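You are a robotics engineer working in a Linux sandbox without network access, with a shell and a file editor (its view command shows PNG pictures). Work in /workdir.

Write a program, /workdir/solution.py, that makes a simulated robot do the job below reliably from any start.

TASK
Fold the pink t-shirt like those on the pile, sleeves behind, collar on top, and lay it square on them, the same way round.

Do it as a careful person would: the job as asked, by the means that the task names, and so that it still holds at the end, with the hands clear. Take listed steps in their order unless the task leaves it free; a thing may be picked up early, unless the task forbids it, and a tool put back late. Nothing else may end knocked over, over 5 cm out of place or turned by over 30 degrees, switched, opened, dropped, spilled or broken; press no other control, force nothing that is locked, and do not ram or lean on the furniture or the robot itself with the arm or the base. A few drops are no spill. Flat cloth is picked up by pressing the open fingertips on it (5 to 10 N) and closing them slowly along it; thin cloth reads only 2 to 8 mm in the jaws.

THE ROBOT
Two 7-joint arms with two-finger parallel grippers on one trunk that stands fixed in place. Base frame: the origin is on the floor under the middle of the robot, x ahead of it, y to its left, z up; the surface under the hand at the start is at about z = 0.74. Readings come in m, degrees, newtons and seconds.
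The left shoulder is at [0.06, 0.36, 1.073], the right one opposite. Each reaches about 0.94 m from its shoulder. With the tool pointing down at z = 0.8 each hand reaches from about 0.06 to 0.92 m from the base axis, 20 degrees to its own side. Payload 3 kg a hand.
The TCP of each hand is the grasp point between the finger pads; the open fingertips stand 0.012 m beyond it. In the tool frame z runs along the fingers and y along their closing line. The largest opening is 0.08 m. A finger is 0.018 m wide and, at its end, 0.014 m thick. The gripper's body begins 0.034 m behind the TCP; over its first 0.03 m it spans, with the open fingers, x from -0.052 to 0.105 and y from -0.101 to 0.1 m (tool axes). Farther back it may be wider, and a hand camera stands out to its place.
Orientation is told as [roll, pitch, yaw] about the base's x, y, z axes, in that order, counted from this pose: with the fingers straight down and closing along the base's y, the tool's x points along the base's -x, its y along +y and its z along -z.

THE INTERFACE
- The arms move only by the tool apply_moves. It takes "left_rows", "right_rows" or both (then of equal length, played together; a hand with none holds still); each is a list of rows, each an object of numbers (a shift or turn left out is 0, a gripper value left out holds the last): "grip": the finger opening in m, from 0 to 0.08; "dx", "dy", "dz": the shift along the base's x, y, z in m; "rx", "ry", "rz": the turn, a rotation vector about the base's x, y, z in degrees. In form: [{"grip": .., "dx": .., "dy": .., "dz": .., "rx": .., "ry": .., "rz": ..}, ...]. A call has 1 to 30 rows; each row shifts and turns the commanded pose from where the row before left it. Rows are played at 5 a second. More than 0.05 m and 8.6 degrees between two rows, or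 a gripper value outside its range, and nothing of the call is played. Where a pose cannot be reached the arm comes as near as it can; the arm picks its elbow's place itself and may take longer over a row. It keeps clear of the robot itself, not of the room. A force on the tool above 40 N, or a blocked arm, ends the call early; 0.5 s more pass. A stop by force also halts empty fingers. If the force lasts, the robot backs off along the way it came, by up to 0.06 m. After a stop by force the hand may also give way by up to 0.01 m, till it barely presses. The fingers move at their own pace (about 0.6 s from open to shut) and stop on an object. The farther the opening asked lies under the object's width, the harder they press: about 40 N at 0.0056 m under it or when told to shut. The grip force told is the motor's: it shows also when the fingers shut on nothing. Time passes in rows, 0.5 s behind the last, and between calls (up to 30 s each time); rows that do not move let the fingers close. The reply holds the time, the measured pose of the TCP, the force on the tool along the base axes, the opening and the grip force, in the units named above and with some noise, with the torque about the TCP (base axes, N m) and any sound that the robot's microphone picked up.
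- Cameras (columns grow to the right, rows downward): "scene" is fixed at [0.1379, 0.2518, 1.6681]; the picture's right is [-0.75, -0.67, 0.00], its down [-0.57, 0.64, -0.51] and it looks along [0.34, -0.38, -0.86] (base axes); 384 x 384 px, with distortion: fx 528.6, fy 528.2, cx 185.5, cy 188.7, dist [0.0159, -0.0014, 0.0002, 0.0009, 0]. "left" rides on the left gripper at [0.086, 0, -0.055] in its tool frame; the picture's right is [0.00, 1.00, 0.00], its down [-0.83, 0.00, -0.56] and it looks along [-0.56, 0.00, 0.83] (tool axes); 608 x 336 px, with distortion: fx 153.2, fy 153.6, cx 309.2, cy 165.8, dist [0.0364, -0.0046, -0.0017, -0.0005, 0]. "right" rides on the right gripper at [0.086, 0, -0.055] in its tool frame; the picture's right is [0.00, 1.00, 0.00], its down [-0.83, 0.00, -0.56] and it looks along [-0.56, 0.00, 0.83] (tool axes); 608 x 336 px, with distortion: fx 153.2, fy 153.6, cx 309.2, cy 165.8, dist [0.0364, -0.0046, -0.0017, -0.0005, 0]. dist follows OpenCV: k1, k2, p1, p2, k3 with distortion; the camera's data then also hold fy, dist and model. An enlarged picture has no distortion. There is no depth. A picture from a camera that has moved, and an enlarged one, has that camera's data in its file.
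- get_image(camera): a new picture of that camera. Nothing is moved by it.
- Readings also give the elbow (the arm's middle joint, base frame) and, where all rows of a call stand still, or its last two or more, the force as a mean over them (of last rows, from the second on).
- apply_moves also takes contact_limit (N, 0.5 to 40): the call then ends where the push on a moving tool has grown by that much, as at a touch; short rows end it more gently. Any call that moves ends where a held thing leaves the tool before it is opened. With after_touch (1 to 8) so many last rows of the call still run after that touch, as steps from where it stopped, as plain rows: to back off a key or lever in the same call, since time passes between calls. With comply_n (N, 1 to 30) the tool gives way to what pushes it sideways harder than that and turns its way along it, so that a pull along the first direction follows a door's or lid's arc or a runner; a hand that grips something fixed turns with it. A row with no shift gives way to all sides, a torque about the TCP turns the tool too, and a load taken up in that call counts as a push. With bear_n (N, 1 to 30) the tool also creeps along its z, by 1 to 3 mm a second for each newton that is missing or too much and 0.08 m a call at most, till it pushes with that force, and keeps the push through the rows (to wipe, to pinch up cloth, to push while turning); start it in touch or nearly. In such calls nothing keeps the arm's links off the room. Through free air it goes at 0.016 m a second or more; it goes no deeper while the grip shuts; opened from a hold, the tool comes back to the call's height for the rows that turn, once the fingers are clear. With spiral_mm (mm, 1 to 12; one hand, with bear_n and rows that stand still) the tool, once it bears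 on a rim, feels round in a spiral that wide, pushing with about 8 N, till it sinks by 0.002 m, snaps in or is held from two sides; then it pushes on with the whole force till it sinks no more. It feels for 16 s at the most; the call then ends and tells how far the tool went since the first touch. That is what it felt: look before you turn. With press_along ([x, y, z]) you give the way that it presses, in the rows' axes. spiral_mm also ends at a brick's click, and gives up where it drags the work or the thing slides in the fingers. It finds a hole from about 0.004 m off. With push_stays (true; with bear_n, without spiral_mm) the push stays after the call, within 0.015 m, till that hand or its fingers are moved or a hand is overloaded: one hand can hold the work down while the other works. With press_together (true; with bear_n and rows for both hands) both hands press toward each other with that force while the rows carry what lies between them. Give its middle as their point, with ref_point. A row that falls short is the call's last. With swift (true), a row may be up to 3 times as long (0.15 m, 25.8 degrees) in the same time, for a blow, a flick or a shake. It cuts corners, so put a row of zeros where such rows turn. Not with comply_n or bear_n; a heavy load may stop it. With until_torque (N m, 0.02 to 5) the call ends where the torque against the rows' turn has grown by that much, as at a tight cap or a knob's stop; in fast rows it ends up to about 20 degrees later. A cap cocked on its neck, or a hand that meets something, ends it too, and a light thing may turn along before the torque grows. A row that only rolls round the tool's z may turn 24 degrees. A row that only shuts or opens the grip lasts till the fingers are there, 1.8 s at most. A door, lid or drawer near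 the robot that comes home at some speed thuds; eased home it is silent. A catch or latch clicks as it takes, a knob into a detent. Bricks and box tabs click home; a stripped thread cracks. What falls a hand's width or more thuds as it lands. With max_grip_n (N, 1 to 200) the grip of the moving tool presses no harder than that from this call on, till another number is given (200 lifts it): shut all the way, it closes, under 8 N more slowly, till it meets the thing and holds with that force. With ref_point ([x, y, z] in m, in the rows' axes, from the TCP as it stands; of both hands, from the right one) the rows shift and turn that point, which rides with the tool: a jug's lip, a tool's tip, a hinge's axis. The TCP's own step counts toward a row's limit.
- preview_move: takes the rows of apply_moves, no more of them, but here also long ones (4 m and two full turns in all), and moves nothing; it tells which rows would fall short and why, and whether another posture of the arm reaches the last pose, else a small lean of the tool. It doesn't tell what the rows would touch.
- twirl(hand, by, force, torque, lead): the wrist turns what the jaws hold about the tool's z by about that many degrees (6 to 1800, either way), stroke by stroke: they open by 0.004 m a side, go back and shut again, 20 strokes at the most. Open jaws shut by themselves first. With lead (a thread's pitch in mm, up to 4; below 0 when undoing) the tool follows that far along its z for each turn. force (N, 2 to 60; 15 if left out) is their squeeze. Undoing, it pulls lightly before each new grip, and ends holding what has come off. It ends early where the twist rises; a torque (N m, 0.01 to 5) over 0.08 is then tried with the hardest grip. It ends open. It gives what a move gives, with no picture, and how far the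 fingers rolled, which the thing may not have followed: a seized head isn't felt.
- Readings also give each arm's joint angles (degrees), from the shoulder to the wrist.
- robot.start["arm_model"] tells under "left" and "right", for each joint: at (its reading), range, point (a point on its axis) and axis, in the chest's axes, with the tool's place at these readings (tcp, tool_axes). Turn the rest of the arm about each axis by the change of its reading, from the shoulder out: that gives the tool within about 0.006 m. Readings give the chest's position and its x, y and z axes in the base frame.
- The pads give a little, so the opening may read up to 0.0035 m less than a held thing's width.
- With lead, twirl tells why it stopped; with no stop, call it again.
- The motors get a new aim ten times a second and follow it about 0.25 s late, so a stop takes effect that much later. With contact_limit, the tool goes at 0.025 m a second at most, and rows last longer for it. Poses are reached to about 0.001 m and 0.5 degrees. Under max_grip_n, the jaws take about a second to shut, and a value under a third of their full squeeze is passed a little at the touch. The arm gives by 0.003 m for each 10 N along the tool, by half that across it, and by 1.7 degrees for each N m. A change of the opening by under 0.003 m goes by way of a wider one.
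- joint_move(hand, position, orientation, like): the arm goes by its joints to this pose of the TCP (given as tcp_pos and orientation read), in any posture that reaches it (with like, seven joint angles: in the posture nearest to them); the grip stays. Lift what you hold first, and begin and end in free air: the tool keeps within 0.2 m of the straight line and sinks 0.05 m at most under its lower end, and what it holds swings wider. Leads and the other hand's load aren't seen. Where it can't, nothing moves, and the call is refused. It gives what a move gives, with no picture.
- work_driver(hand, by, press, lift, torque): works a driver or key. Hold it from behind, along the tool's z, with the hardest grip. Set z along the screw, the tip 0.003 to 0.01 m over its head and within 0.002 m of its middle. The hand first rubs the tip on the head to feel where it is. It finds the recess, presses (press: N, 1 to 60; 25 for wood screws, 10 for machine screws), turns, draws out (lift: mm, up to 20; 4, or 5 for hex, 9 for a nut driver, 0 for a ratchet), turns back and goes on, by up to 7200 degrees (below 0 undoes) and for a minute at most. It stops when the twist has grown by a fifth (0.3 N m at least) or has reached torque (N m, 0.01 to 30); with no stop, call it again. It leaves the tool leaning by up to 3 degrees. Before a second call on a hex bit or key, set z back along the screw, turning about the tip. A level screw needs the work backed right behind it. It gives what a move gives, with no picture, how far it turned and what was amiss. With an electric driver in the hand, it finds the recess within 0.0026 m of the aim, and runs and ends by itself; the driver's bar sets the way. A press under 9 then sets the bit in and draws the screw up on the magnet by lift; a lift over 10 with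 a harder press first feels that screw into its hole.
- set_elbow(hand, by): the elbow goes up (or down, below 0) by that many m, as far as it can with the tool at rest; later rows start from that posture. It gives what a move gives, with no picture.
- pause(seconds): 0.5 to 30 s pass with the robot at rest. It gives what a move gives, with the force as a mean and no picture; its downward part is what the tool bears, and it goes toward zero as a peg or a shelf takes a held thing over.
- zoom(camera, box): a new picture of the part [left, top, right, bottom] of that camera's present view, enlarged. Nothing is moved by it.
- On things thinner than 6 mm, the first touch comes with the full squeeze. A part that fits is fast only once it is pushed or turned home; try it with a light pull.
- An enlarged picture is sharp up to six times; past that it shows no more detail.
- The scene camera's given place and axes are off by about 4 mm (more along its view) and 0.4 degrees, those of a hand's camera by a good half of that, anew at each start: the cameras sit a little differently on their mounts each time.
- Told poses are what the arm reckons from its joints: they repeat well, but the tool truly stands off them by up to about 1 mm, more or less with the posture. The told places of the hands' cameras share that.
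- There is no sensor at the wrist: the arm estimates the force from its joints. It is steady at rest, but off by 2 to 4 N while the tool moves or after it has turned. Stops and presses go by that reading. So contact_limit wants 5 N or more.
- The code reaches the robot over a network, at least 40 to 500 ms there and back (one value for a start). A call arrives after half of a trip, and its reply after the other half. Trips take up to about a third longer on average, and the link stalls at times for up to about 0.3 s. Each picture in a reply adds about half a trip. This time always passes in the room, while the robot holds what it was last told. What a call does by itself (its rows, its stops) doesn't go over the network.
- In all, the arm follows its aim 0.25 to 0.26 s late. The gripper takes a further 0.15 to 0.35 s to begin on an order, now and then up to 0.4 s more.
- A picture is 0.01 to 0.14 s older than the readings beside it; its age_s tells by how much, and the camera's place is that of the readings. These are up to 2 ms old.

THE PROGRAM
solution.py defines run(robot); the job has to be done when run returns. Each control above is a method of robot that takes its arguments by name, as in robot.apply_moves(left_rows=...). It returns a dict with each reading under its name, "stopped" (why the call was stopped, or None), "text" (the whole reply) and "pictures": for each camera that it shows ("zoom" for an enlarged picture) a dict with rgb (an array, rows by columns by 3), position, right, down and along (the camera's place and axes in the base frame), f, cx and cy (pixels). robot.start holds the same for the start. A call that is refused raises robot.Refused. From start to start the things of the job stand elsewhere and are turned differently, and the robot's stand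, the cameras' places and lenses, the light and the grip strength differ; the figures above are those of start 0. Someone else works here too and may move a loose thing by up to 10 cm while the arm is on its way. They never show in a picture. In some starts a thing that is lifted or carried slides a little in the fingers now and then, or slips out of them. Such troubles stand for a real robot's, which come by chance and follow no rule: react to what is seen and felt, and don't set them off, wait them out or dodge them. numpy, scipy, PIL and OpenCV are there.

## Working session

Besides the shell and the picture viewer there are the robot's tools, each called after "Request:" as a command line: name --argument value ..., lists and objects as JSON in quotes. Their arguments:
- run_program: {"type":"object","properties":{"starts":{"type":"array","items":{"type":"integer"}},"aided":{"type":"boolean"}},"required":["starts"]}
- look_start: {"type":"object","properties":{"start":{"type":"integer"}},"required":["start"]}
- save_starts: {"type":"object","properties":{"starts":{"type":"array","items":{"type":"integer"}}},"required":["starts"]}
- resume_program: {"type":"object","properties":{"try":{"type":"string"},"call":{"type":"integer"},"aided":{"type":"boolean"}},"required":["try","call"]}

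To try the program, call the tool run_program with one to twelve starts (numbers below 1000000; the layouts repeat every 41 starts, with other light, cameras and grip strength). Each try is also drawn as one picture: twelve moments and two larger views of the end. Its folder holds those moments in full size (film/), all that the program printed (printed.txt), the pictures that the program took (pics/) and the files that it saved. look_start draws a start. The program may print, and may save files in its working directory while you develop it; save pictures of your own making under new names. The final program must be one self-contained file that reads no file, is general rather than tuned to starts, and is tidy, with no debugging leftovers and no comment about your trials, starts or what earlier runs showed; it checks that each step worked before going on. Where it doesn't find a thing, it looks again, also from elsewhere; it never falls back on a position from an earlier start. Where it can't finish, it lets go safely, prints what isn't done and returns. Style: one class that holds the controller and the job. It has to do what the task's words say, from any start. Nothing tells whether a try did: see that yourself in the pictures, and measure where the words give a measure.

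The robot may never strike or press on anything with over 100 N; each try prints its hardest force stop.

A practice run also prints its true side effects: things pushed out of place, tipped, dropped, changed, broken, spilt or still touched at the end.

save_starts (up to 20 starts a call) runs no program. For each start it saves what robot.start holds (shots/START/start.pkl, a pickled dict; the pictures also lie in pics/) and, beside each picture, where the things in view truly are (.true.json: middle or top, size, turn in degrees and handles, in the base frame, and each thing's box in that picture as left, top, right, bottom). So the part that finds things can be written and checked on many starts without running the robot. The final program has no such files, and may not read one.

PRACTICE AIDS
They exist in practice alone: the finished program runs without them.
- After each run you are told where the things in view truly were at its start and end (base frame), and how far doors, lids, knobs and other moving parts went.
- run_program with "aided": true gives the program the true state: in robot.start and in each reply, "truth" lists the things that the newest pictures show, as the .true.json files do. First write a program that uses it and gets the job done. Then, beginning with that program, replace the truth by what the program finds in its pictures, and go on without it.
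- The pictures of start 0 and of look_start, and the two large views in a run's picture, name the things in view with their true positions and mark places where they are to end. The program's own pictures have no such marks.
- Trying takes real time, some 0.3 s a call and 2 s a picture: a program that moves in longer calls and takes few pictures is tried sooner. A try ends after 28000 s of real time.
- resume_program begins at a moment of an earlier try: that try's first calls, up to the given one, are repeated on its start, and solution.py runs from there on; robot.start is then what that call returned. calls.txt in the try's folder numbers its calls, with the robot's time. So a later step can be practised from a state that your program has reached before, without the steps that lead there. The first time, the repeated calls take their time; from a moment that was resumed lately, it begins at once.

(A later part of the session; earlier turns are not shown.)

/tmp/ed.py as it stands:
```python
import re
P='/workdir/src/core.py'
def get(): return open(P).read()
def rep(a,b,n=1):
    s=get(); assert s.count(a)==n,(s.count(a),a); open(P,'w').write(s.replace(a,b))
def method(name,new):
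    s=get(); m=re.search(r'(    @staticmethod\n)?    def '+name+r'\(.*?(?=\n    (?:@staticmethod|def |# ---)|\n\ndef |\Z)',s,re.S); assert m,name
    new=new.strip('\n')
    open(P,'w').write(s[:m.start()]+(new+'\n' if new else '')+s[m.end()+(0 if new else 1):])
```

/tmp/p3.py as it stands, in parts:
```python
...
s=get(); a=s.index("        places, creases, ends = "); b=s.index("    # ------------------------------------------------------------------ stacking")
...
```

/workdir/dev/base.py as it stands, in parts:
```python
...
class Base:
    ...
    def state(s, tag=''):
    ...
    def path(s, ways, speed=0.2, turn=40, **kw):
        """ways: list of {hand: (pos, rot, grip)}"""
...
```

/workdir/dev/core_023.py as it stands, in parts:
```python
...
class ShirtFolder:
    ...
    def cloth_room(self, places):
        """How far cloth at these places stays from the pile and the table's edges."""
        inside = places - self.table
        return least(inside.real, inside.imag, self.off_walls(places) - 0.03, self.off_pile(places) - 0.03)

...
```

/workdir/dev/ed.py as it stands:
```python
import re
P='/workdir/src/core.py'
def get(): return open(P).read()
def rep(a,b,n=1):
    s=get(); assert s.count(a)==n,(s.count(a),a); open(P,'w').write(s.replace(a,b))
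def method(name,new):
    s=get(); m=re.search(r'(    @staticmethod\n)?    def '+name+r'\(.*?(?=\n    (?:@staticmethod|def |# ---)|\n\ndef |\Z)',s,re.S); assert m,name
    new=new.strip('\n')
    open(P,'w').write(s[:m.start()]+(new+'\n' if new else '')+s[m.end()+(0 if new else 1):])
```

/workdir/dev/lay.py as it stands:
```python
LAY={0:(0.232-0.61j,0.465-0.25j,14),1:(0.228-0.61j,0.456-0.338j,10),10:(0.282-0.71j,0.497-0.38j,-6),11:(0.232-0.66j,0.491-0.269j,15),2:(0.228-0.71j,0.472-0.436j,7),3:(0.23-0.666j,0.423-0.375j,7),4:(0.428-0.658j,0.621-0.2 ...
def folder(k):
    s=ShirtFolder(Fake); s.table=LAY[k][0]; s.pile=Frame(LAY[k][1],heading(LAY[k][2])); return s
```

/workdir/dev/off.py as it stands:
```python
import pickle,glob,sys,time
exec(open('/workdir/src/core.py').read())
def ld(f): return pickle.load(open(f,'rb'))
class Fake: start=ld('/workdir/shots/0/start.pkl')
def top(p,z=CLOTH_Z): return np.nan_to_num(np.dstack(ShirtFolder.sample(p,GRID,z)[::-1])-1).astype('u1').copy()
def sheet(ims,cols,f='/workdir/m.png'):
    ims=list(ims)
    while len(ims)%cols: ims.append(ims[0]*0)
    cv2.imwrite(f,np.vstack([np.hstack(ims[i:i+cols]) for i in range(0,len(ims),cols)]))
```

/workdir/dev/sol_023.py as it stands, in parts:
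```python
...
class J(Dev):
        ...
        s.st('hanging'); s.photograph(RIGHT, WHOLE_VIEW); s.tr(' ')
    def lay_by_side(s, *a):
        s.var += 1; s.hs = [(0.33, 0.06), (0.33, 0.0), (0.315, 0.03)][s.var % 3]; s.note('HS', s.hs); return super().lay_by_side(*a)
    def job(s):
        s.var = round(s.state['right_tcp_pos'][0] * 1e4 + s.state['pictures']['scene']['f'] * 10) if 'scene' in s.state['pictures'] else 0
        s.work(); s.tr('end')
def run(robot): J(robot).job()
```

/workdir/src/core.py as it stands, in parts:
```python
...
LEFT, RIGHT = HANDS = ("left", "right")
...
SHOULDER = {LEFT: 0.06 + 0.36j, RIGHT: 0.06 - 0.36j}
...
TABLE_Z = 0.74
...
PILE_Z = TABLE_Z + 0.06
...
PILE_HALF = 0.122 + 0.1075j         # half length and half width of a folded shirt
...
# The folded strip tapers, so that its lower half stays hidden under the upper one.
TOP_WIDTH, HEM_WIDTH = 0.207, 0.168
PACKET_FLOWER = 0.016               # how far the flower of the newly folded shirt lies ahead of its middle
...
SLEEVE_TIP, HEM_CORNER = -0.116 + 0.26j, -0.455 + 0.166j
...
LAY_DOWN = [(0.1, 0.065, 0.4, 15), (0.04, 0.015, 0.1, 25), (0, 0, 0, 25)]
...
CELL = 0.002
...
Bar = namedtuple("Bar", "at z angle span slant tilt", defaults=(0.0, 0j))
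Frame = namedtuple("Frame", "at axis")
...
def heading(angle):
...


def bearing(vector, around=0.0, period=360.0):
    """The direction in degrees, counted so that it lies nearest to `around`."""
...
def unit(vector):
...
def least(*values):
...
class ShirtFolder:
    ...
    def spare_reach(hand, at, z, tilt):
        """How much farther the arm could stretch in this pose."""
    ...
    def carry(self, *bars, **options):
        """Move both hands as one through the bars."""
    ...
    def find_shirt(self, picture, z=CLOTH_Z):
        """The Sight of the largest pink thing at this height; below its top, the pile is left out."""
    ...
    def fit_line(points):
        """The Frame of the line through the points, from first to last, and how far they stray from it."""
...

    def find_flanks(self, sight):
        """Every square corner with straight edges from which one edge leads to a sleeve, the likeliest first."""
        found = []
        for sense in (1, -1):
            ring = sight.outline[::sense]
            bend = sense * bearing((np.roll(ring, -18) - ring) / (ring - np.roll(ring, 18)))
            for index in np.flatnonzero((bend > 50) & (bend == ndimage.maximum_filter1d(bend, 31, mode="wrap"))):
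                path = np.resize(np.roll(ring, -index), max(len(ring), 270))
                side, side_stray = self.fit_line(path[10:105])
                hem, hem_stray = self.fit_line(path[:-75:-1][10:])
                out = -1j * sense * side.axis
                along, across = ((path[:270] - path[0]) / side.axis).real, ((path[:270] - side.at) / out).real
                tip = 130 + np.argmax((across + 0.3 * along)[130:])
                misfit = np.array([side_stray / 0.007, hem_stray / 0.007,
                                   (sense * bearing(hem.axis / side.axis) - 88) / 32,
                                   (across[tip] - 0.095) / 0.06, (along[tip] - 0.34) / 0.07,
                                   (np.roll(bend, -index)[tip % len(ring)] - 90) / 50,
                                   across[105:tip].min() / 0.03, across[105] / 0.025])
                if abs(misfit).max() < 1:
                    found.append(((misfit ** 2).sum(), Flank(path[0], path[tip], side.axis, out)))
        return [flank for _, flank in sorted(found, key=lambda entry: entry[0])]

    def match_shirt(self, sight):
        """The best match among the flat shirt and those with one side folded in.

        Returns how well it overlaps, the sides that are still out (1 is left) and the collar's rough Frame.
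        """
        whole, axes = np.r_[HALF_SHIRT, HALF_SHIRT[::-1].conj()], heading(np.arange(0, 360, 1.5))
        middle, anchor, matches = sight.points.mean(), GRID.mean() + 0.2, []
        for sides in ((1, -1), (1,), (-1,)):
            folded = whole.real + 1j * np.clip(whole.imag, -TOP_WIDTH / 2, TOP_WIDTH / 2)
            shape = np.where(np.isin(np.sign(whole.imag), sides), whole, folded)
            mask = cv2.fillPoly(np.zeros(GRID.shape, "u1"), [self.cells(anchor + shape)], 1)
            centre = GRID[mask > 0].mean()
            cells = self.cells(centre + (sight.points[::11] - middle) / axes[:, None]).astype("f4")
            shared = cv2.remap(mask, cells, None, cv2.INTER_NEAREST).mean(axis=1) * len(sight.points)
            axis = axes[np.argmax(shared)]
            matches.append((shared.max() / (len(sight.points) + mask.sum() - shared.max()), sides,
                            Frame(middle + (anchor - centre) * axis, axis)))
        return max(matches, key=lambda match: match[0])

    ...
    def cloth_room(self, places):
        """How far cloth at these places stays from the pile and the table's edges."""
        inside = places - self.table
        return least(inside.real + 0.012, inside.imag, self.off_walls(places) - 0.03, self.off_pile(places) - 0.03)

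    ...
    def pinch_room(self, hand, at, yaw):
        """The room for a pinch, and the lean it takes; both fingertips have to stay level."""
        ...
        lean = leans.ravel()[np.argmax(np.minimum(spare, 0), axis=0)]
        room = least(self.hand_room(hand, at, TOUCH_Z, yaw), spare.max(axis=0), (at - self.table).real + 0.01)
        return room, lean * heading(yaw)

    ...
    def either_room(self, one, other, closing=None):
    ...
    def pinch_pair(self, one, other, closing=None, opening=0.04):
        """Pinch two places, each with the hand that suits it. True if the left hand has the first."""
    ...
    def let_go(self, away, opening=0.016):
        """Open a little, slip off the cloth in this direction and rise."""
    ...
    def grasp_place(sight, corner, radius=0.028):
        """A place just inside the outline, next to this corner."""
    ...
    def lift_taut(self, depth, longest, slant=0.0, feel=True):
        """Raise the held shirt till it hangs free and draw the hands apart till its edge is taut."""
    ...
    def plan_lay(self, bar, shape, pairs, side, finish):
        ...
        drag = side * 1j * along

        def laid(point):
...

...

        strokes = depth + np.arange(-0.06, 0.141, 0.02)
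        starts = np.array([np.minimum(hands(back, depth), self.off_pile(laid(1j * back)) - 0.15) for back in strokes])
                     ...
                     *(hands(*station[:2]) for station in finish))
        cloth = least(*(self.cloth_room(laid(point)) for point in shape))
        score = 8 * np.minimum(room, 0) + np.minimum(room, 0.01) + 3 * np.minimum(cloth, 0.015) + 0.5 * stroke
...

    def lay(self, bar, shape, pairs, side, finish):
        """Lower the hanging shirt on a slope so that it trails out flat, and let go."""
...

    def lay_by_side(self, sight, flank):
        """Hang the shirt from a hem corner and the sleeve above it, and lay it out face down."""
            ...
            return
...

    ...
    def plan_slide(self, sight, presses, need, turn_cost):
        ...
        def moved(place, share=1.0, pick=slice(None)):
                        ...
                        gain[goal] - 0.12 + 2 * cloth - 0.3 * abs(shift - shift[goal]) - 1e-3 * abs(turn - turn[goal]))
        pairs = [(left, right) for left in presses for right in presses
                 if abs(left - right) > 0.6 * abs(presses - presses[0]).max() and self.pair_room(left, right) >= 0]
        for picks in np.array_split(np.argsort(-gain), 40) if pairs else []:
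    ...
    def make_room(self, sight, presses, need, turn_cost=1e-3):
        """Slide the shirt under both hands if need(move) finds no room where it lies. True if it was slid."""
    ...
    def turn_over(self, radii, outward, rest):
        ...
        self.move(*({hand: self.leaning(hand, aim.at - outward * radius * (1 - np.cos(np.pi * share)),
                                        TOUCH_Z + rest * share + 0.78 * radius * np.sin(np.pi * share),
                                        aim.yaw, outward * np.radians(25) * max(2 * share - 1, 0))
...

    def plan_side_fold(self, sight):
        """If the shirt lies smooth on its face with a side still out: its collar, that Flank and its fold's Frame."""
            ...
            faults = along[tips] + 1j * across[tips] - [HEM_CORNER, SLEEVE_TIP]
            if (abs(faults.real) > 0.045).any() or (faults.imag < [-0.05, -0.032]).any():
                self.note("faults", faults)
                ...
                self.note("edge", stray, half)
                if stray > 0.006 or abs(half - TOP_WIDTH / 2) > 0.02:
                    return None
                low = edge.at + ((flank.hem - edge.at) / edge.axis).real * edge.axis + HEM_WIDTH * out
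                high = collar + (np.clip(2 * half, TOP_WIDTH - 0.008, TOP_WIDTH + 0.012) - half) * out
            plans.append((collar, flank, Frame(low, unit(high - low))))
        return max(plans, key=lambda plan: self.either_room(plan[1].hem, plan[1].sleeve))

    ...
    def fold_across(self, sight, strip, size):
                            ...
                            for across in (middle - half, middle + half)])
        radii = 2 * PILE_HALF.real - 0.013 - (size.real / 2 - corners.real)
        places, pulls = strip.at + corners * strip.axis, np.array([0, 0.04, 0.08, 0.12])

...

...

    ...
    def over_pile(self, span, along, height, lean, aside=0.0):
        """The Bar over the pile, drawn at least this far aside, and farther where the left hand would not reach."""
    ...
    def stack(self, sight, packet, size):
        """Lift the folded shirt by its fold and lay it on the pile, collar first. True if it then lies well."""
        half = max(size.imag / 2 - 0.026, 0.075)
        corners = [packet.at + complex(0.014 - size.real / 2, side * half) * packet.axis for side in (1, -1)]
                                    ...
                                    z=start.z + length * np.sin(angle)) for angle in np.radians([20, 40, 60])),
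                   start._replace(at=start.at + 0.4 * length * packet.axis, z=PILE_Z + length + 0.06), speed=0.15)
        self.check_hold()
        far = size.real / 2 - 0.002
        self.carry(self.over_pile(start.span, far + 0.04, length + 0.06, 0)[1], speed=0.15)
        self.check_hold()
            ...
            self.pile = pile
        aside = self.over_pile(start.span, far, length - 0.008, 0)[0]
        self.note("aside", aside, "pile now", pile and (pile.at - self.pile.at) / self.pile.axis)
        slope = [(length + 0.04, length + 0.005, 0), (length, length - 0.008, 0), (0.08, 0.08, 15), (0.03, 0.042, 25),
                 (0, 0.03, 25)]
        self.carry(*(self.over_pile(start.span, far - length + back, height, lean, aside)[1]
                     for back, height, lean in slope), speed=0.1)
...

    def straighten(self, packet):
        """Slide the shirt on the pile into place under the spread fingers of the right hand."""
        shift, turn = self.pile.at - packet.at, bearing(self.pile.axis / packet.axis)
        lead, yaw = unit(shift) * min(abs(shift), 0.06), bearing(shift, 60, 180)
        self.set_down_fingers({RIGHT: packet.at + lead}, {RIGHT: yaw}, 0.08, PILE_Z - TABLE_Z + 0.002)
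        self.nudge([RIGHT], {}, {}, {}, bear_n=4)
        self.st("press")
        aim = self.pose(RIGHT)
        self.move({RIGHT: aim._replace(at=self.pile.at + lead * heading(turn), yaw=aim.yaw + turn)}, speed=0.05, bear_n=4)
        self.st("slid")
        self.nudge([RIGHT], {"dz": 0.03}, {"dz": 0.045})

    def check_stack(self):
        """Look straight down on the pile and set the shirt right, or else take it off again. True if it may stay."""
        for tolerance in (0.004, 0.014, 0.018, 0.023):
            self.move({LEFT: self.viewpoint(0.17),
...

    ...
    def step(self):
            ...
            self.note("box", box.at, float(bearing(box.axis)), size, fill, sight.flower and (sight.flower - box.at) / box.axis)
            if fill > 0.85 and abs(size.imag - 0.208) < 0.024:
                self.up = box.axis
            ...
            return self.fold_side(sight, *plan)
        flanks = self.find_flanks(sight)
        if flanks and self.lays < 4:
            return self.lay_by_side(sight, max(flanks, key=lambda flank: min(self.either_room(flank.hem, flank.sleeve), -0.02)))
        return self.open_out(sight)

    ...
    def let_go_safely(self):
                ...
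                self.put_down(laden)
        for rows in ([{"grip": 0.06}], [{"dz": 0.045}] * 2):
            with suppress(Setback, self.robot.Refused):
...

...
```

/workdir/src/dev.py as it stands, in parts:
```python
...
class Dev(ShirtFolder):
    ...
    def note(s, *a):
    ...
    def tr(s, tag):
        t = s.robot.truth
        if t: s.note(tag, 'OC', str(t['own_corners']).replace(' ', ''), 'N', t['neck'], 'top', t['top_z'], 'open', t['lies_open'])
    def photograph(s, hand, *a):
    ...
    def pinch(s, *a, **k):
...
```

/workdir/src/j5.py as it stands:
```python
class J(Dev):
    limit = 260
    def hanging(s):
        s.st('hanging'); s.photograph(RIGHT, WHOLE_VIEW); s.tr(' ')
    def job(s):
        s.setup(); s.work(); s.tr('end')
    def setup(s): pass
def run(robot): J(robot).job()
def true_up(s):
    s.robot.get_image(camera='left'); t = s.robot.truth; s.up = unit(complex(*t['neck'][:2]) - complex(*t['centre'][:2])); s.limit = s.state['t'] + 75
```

View /workdir/m.png

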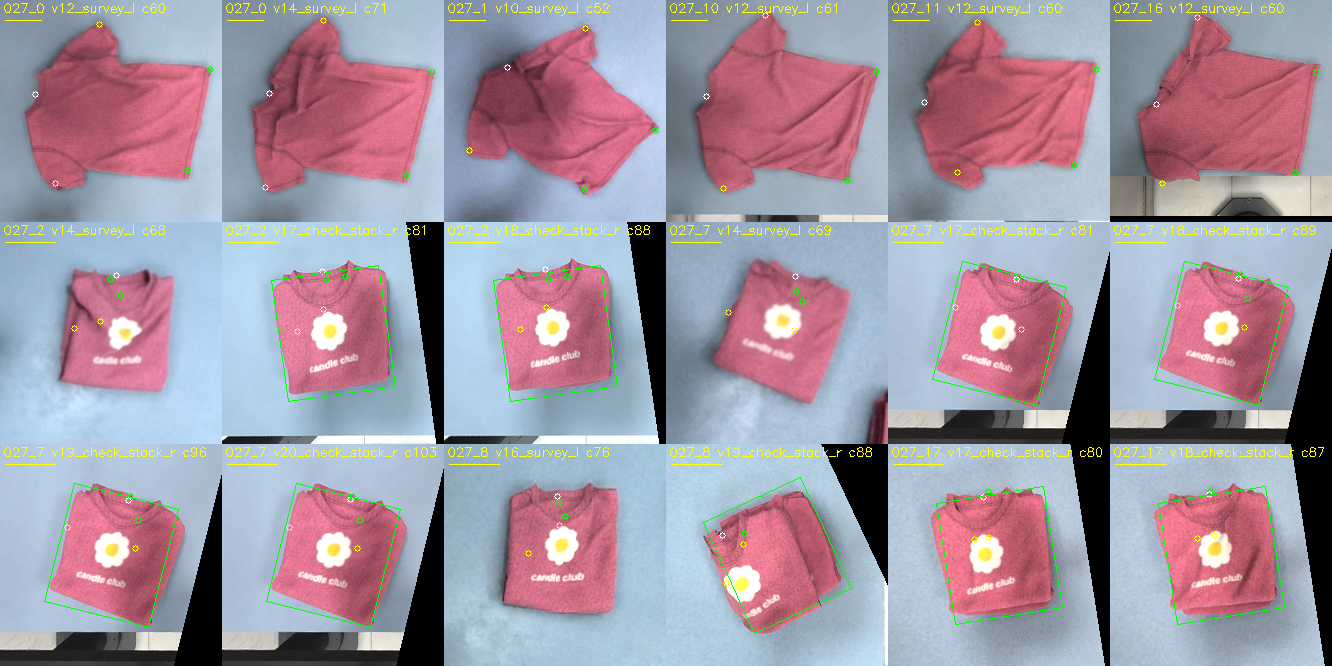

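```bash
cd /workdir && cat > dev/e16.py <<'E'
exec(open('/workdir/dev/off.py').read())
import json
p=ld('runs/027_start7/v17_check_stack_r.pkl'); print(p['truth'][:2])
L={}
for k in range(20):
    ts=[t for f in glob.glob(f'shots/{k}/pics/*.true.json') for t in (lambda j: j if isinstance(j,list) else j['things'])(json.load(open(f))) if 'folded' in t['name']]
    if not ts: print(k,'-',end=' | '); continue
    t=max(ts,key=lambda t:t['centre'][2]); s=ShirtFolder(Fake); s.pile=Frame(complex(*t['centre'][:2]),heading(t['yaw']+90))
    print(k,np.round(s.pile.at,2),round(t['yaw']+90),*[round(s.over_pile(.166,a,h,0)[0],3) for a,h in((.16,.21),(.12,.2),(-.09,.03))],end=' | ')
E
python dev/e16.py; grep -h -m1 "survey v01" runs/023_start12/log.txt runs/027_start1[67]/log.txt
```

```text
[{'name': 'pink t-shirt', 'centre': [0.401, -0.253, 0.815], 'corners': [[0.261, -0.317, 0.815], [0.46, -0.39, 0.807], [0.546, -0.207, 0.804], [0.336, -0.124, 0.819]], 'top_z': 0.839, 'own_corners': [[0.52, -0.286, 0.811], [0.471, -0.301, 0.817], [0.414, -0.293, 0.81], [0.459, -0.16, 0.813]], 'lies_open': 0.28, 'neck': [0.514, -0.282, 0.819]}, {'name': 'folded pink t-shirt', 'centre': [0.41, -0.244, 0.792], 'size': [0.215, 0.244, 0.021], 'yaw': -104.0, 'tilt': 0, 'foot_top_z': [0.781, 0.802]}]
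0 (0.46-0.25j) 14 0.0 0.0 0.0 | 1 (0.46-0.34j) 10 0.0 0.0 0.0 | 2 (0.48-0.44j) 7 0.0 0.0 0.0 | 3 (0.42-0.37j) 8 0.0 0.0 0.0 | 4 (0.62-0.26j) 22 0.0 0.0 0.0 | 5 (0.56-0.29j) 20 0.0 0.0 0.0 | 6 (0.7-0.29j) 28 0.0 0.0 0.0 | 7 (0.41-0.24j) -14 0.0 0.0 0.0 | 8 (0.72-0.42j) 24 0.076 0.06 0.026 | 9 (0.56-0.2j) 13 0.0 0.0 0.0 | 10 (0.5-0.38j) -6 0.0 0.0 0.0 | 11 (0.49-0.27j) 16 0.0 0.0 0.0 | 12 (0.54-0.41j) -3 0.018 0.0 0.0 | 13 (0.49-0.29j) -15 0.0 0.0 0.0 | 14 (0.49-0.35j) 10 0.0 0.0 0.0 | 15 (0.59-0.2j) -6 0.0 0.0 0.0 | 16 (0.63-0.38j) 4 0.046 0.018 0.0 | 17 (0.66-0.26j) 8 0.0 0.0 0.0 | 18 (0.47-0.46j) 6 0.0 0.0 0.0 | 19 (0.41-0.33j) -3 0.0 0.0 0.0 | [3 t=2 w=3] survey v01 area 0.034 table (0.28-0.712j) pile (0.535-0.412j) -3.0
[3 t=2 w=4] survey v01 area 0.034 table (0.432-0.66j) pile (0.633-0.38j) 4.0
[3 t=2 w=5] survey v01 area 0.034 table (0.38-0.61j) pile (0.66-0.26j) 9.0
```

```bash
cd /workdir && cat > /tmp/p9.py <<'E'
exec(open('/workdir/dev/ed.py').read())
rep("TOP_WIDTH, HEM_WIDTH = 0.207, 0.168","TOP_WIDTH, HEM_WIDTH = 0.2, 0.17")
rep("return least(inside.real + 0.012, inside.imag,","return least(inside.real, inside.imag,")
rep("cloth = least(*(self.cloth_room(laid(point)) for point in shape))","cloth = least(*(self.cloth_room(laid(point) - 0.01) for point in shape))")
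rep("(at - self.table).real + 0.01)","(at - self.table).real - 0.008)")
rep("np.arange(-0.06, 0.141, 0.02)","np.arange(-0.08, 0.141, 0.02)")
rep('''            folded = whole.real + 1j * np.clip(whole.imag, -TOP_WIDTH / 2, TOP_WIDTH / 2)
''','')
rep('''        middle, anchor, matches = ''','''        half = np.interp(whole.real, [HEM_CORNER.real, 0], [HEM_WIDTH, TOP_WIDTH]) / 2 + 0.004
        folded = whole.real + 1j * np.clip(whole.imag, -half, half)
        middle, anchor, matches = ''')
rep("(faults.imag < [-0.05, -0.032])","(faults.imag < [-0.075, -0.035])")
rep('''                if stray > 0.006 or abs(half - TOP_WIDTH / 2) > 0.02:
                    return None
                low = edge.at + ((flank.hem - edge.at) / edge.axis).real * edge.axis + HEM_WIDTH * out
                high = collar + (np.clip(2 * half, TOP_WIDTH - 0.008, TOP_WIDTH + 0.012) - half) * out
''','''                if stray > 0.006 or not 0.085 < half < 0.124:
                    return None
                # A hem corner that lies nearer than it should is ruffled, and has that much slack.
                corner = (flank.hem - edge.at) / edge.axis
                slack = max(HEM_CORNER.imag + HEM_WIDTH / 2 - abs(corner.imag) - 0.01, 0)
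                low = edge.at + corner.real * edge.axis + (HEM_WIDTH - slack / 2) * out
                high = collar + (np.clip(2 * half - 0.012, TOP_WIDTH - 0.003, TOP_WIDTH + 0.014) - half) * out
''')
rep("0.78 * radius * np.sin(np.pi * share)","0.78 * max(radius, 0.05) * np.sin(np.pi * share)")
rep("radii = 2 * PILE_HALF.real - 0.013 - ","radii = 2 * PILE_HALF.real - 0.007 - ")
rep("abs(size.imag - 0.208) < 0.024","abs(size.imag - 0.207) < 0.022")
rep('''                path = np.resize(np.roll(ring, -index), max(len(ring), 270))
                side, side_stray = self.fit_line(path[10:105])
''','''                path = np.resize(np.roll(ring, -index), max(len(ring), 300))
                # The other sleeve may show halfway up the side.
                side, side_stray = min((self.fit_line(path[10:end]) for end in (55, 105)),
                                       key=lambda fit: fit[1] - 0.06 * abs(fit[0].at - path[0]))
''')
rep('''                along, across = ((path[:270] - path[0]) / side.axis).real, ((path[:270] - side.at) / out).real
''','''                along, across = ((path[:300] - path[0]) / side.axis).real, ((path[:300] - side.at) / out).real
''')
rep('''(across[tip] - 0.095) / 0.06,''','''(across[tip] - 0.095) / 0.07,''')
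rep('''across[105:tip].min() / 0.03, across[105] / 0.025])''','''across[105:tip].min() / 0.035])''')
method('lay_by_side','''
    def lay_by_side(self, sight, flanks):
        """Hang the shirt from a hem corner and the sleeve above it, and lay it out toward the robot."""
        # Laid by its near side, the shirt keeps the same face up; laid by the far one, it turns over.
        wanted = -1 if sight.flower is None else 1
        flank = max(flanks, key=lambda flank: wanted * flank.out.real > 0)
        hem, sleeve = self.grasp_place(sight, flank.hem), self.grasp_place(sight, flank.sleeve)
        inner = flank.hem + np.array([0.05, 0.12, 0.26, 0.33]) * flank.up - 0.05 * flank.out
        if self.make_room(sight, np.r_[inner, inner - 0.09 * flank.out],
                          lambda moved: self.either_room(moved(hem), moved(sleeve))):
            return
        self.lays += 1
        collar = -1 if self.pinch_pair(hem, sleeve) else 1
        bar = self.lift_taut(0.46, self.hs[0], collar * self.hs[1], False)
        shape = collar * np.array([-0.18, 0.18, 0.27, 0.24, 0.06, -0.26]) + 1j * np.array([0, 0, 0.21, 0.32, 0.47, 0.32])
        self.lay(bar, shape, [shape[:2], shape[-2:] - 0.03j], 1, LAY_DOWN)
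''')
rep("self.lay_by_side(sight, max(flanks, key=lambda flank: min(self.either_room(flank.hem, flank.sleeve), -0.02)))","self.lay_by_side(sight, flanks)")
rep('''        pairs = [(left, right) for left in presses for right in presses
                 if abs(left - right) > 0.6 * abs(presses - presses[0]).max() and''','''        spread = 0.6 * abs(presses - presses[0]).max()
        presses = [place for place in presses if (abs(sight.points - place) < 0.025).sum() * CELL ** 2 > 0.0017]
        pairs = [(left, right) for left in presses for right in presses
                 if abs(left - right) > spread and''')
rep('''        for rows in ([{"grip": 0.06}], [{"dz": 0.045}] * 2):''','''        for rows in ([{"dz": 0.02}], [{"grip": 0.03}], [{"dz": 0.04}, {"dz": 0.04, "grip": 0.06}]):''')
method('over_pile','''
    def over_pile(self, span, along, height, lean=0):
        """The Bar over the pile. Where the left hand would not reach, it stays aside and slants the shirt across."""
        asides = np.arange(0, 0.25, 0.002) * unit(SHOULDER[LEFT] - self.pile.at)
        middle, axis = self.pile.at + along * self.pile.axis, self.pile.axis
        lefts = middle + asides + 0.5j * span * axis
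        aside = asides[np.argmax(self.spare_reach(LEFT, lefts, PILE_Z + height, unit(lefts - SHOULDER[LEFT])) > -0.007)]
        slant = -span * np.clip((aside / axis).imag / 0.21, 0, 0.27)
        self.note("aside", along, abs(aside)) if abs(aside) else None
        return Bar(middle + aside, PILE_Z + height, bearing(1j * axis, 90), np.sqrt(span ** 2 - slant ** 2), slant,
                   np.radians(lean) * axis)
''')
rep("half = max(size.imag / 2 - 0.026, 0.075)","half = size.imag / 2 - 0.022")
rep("length + 0.06, 0)[1], speed","length + 0.06), speed")
rep('''        aside = self.over_pile(start.span, far, length - 0.008, 0)[0]
        self.note("aside", aside, "pile now", pile and (pile.at - self.pile.at) / self.pile.axis)
''','')
rep("height, lean, aside)[1]","height, lean)")
method('straighten','''
    def straighten(self, packet):
        """Take the shirt on the pile by its fold again and steer it into place."""
        left, right = (packet.at + (0.02 - PILE_HALF.real + side * 0.08j) * packet.axis for side in (1, -1))
        angle, self.twist = bearing(left - right, 90), 0.0
        self.pinch({LEFT: left, RIGHT: right}, {LEFT: angle - 180, RIGHT: angle}, 0.05, PILE_Z - TABLE_Z + 0.002)
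        bar = self.bar()
        self.carry(bar._replace(z=bar.z + 0.012))
        self.carry(bar._replace(at=bar.at + (0.03 - 0.02j) * packet.axis, z=bar.z + 0.015, tilt=np.radians(20) * packet.axis), speed=0.06)
        self.tr("steered")
        self.let_go(-self.pile.axis, 0.03)
''')
rep("for tolerance in (0.004, 0.014, 0.018, 0.023):","for tolerance in (0.002, 0.08):")
E
python /tmp/p9.py; python - <<'E'
import re
s=open('/workdir/src/dev.py').read()
s=s.replace("'N', t['neck'],","'N', t['neck'], 'C', str(t['corners']).replace(' ', ''),")
open('/workdir/src/dev.py','w').write(s)
s=open('/workdir/src/j5.py').read()
s=s.replace("    def job(s):\n","""    def lay_by_side(s, *a):
        s.hs = [(0.325, 0.05), (0.345, 0.05), (0.345, 0.11)][s.var % 3]; s.note('HS', s.var % 3); return super().lay_by_side(*a)
    def job(s):
        s.var = round(s.state['pictures']['scene']['f'] * 10) if 'scene' in s.state['pictures'] else 0
""")
open('/workdir/src/j5.py','w').write(s)
E
cat > dev/e17.py <<'E'
# flank detection vs truth: T true, x false
exec(open('/workdir/dev/off.py').read())
import re,collections
o=collections.defaultdict(list)
for f in sorted(sys.argv[1:],key=lambda f:[int(x) for x in re.findall(r'\d+',f)]):
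    p=ld(f)
    if not p['pile']: continue
    s=ShirtFolder(Fake); s.table=p['table']; s.pile=Frame(*p['pile']); si=s.find_shirt(p)
    tr=[t for t in p['truth'] or [] if t['name']=='pink t-shirt']
    if not si or not tr or len(si.points)*4e-6<.07: continue
    oc=np.array([complex(*q[:2]) for q in tr[0]['own_corners']])
    r=''.join('T' if any(abs(oc[i]-fl.hem)<.05 and abs(oc[3-i]-fl.sleeve)<.05 for i in(0,1)) else 'x' for fl in s.find_flanks(si))
    o[f.split('/')[1].replace('start','')].append(f.split('/')[2][1:3]+(r or '-')+('*' if s.plan_side_fold(si) else ''))
for k,v in o.items(): print(k,*v)
E
python dev/e17.py runs/02[37]_*/v*survey_l.pkl
```

```text
023_0 04T 06TxT* 08T* 10- 12- 19T
023_1 04Tx 06xTTx* 08xT* 10- 12-
023_2 04T 06xTTx* 08Tx* 10- 12-
023_3 04Tx 06xTTx* 08Tx* 10- 12-
023_4 04Tx 06TxT* 08xTTx 10TxxT* 12xT* 14xT* 16- 18-
023_5 04Tx 06xTT* 08Tx* 10- 12- 14- 16-
023_6 04T 06TxT* 08xTT* 10xTT 12- 15-
023_7 04Tx 06TxTx* 08xT* 10- 12-
023_8 04Tx 06TxT* 08xT* 10xT* 12- 14-
023_9 04T 06TxTx* 08xT* 10xT* 12- 14-
023_12 04xT 06Tx* 08Txx* 10xTTx* 12Tx* 14-
023_16 04T 06xTT* 08xTTx 10xTTx 12xTTx 14xTTx 16xTTx 18xTx* 20xTT* 22xT* 24Tx 26Tx
027_0 04T 06TxT* 08xT* 10xT 12TT 14TxT 16xTT
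027_1 04T 06TxTx* 08xT* 10TxT 12TxT 14TxT
027_2 04xT 06TTx* 08T* 10- 12-
027_4 04Tx 06Tx 08TxT* 10xTx 12xT 14TT* 16xTT* 18Tx 20x
027_5 04T 07T 10x 12xTxT* 14Tx* 16Tx*
027_6 04Tx 06xTT 08xT 10xT 12TT* 14Tx 16Tx 18TT
027_7 04T 06TxT* 08xT* 10- 12-
027_8 04Txx 06TxTx* 08xT* 10xT* 12- 14-
027_10 04Tx 06xTT* 08xT* 10xT 12TTx* 14TTx 16TxTx 18xTx
027_11 04T 06xTTx* 08xT* 10xT 12Tx 14Tx 16TxT 18TxT 20TxT
027_16 04Tx 06TxTx* 08xT* 10xT 12Tx 14Tx 16TT 18TxT
027_17 04Txx 06TxT* 08xT* 10- 12-
```

```bash
cd /workdir && cat > /tmp/p10.py <<'E'
exec(open('/workdir/dev/ed.py').read())
rep('''                # The other sleeve may show halfway up the side.
                side, side_stray = min((self.fit_line(path[10:end]) for end in (55, 105)),
                                       key=lambda fit: fit[1] - 0.06 * abs(fit[0].at - path[0]))
                hem, hem_stray = self.fit_line(path[:-75:-1][10:])
''','''                side, side_stray = self.fit_line(path[10:straight])
                hem, hem_stray = self.fit_line(path[::-1][10:180 - straight])
''')
rep('''    def find_flanks(self, sight):
        """Every square corner with straight edges from which one edge leads to a sleeve, the likeliest first."""
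''','''    def find_flanks(self, sight, straight):
        """Every square corner from which an edge, straight for so many cells, leads to a sleeve; the best first."""
''')
rep("across[105:tip].min() / 0.035])","across[straight:tip].min() / 0.03, across[straight] / 0.025])")
rep("        flanks = self.find_flanks(sight)\n","        # The other sleeve may show halfway up the side.\n        flanks = self.find_flanks(sight, 105) or self.find_flanks(sight, 55)[:1]\n")
E
python /tmp/p10.py; sed -i 's/s.find_flanks(si)/(s.find_flanks(si,105) or s.find_flanks(si,55)[:1])/' dev/e17.py dev/sv.py; python dev/e17.py runs/02[367]_*/v*survey_l.pkl | tr '\n' '|'
```

```text
023_0 04T 06TT* 08T* 10- 12- 19T|023_1 04T 06TT* 08T* 10- 12-|023_2 04T 06TT* 08T* 10- 12-|023_3 04T 06TT* 08T* 10- 12-|023_4 04T 06TT* 08TT 10TT* 12T* 14T* 16- 18-|023_5 04T 06TT* 08T* 10- 12- 14- 16-|023_6 04T 06TT* 08TT* 10TT 12x 15-|023_7 04T 06TT* 08T* 10- 12-|023_8 04T 06TT* 08T* 10T* 12- 14-|023_9 04T 06TT* 08T* 10T* 12- 14-|023_12 04T 06T* 08T* 10TT* 12T* 14-|023_16 04T 06TT* 08TT 10TT 12TT 14TT 16TT 18T* 20TT* 22T* 24T 26T|026_8 03-|027_0 04T 06TT* 08T* 10T 12TT 14TT 16TT|027_1 04T 06TT* 08T* 10TT 12TT 14TT|027_2 04T 06TT* 08T* 10- 12-|027_4 04T 06T 08TT* 10Tx 12T 14TT* 16TT* 18T 20-|027_5 04T 07- 10x 12TT* 14T* 16T*|027_6 04T 06TT 08T 10T 12TT* 14T 16T 18TT|027_7 04T 06TT* 08T* 10- 12-|027_8 04Tx 06TT* 08T* 10T* 12- 14-|027_10 04Tx 06TT* 08T* 10T 12TT* 14TT 16TTx 18Tx|027_11 04T 06TT* 08T* 10T 12Tx 14Tx 16TT 18TT 20TT|027_16 04T 06TT* 08T* 10T 12T 14T 16TT 18TT|027_17 04Tx 06TT* 08T* 10- 12-|
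```

```bash
cd /workdir && wc -l src/*.py && cat dev/mk.sh && cat src/dev.py && cat src/j5.py
```

```text
  995 src/core.py
   36 src/dev.py
   29 src/j1.py
   20 src/j2.py
   15 src/j3.py
   21 src/j4.py
   13 src/j5.py
   12 src/j6.py
 1141 total
# mk.sh ['python setup statements using s'] : build the dev solution
cd /workdir; cat src/core.py src/dev.py src/j5.py > solution.py
if [ -n "$1" ]; then head -1 dev/lay.py >> solution.py; printf 'def lay(s,k): s.table=LAY[k][0]; s.pile=Frame(LAY[k][1],heading(LAY[k][2]))\ndef setup(s):\n    %s\nJ.setup=setup\n' "$1" >> solution.py; fi


import time, pickle, traceback
class Spy:
    def __init__(s, r): s.r = r; s.start = r.start; s.Refused = r.Refused; s.calls = 0; s.truth = None; s.t = r.start.get('t', 0)
    def __getattr__(s, n):
        def f(**k):
            o = getattr(s.r, n)(**k); s.calls += 1; s.t = o.get('t', s.t)
            for t in o.get('truth') or []:
                if t['name'] == 'pink t-shirt': s.truth = t
            for p in o['pictures'].values(): p['truth'] = o.get('truth')
            if n != 'preview_move' and (o['stopped'] or 'out of reach' in o['text']): s.log('STOP', (o['stopped'] or '')[:110], [l for l in o['text'].split('\n') if 'reach' in l])
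            return o
        return f
class Dev(ShirtFolder):
    def __init__(s, robot):
        super().__init__(Spy(robot)); s.t0 = time.time(); s.n = 0; s.robot.log = s.note
        if 'left_tcp_pos' not in s.state: s.state = s.robot.pause(seconds=0.5)
    def note(s, *a):
        f = lambda x: np.round(x, 3) if isinstance(x, (float, complex, np.ndarray)) else x
        print(f"[{s.robot.calls} t={s.robot.t:.0f} w={time.time()-s.t0:.0f}]", *map(f, a), file=open('log.txt', 'a'))
    def st(s, tag):
        t = s.state
        s.note(tag, *[f"{h[0]}:{np.round(t[h+'_tcp_pos'],4).tolist()} {[round(v) for v in t[h+'_orientation']]} q{[round(v) for v in t[h+'_joint angles'][0:5:2]+t[h+'_joint angles'][5:6]]} F{[round(v) for v in t[h+'_wrist_force']]} o={t[h+'_opening']}".replace(', ', ',') for h in HANDS])
    def tr(s, tag):
        t = s.robot.truth
        if t: s.note(tag, 'OC', str(t['own_corners']).replace(' ', ''), 'N', t['neck'], 'C', str(t['corners']).replace(' ', ''), 'top', t['top_z'], 'open', t['lies_open'])
    def photograph(s, hand, *a):
        p = super().photograph(hand, *a); s.n += 1; name = f'v{s.n:02d}_{traceback.extract_stack()[-2].name.strip("<>").replace("listcomp","survey")}_{hand[0]}'
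        p['table'] = s.table; p['pile'] = s.pile and tuple(s.pile); p['call'] = s.robot.calls
        cv2.imwrite(name + '.png', p['rgb'][..., ::-1]); pickle.dump(p, open(name + '.pkl', 'wb')); return p
    def survey(s, *a):
        o = super().survey(*a); s.note(f'survey v{s.n-1:02d}', 'area', len(o.points) * CELL ** 2, 'table', s.table, 'pile', s.pile.at, float(bearing(s.pile.axis))); s.tr(' '); return o
    def pinch(s, *a, **k):
        try: super().pinch(*a, **k)
        finally: s.st('pinch'); s.tr(' ')
class J(Dev):
    limit = 260
    def hanging(s):
        s.st('hanging'); s.photograph(RIGHT, WHOLE_VIEW); s.tr(' ')
    def lay_by_side(s, *a):
        s.hs = [(0.325, 0.05), (0.345, 0.05), (0.345, 0.11)][s.var % 3]; s.note('HS', s.var % 3); return super().lay_by_side(*a)
    def job(s):
        s.var = round(s.state['pictures']['scene']['f'] * 10) if 'scene' in s.state['pictures'] else 0
        s.setup(); s.work(); s.tr('end')
    def setup(s): pass
def run(robot): J(robot).job()
def true_up(s):
    s.robot.get_image(camera='left'); t = s.robot.truth; s.up = unit(complex(*t['neck'][:2]) - complex(*t['centre'][:2])); s.limit = s.state['t'] + 75
```

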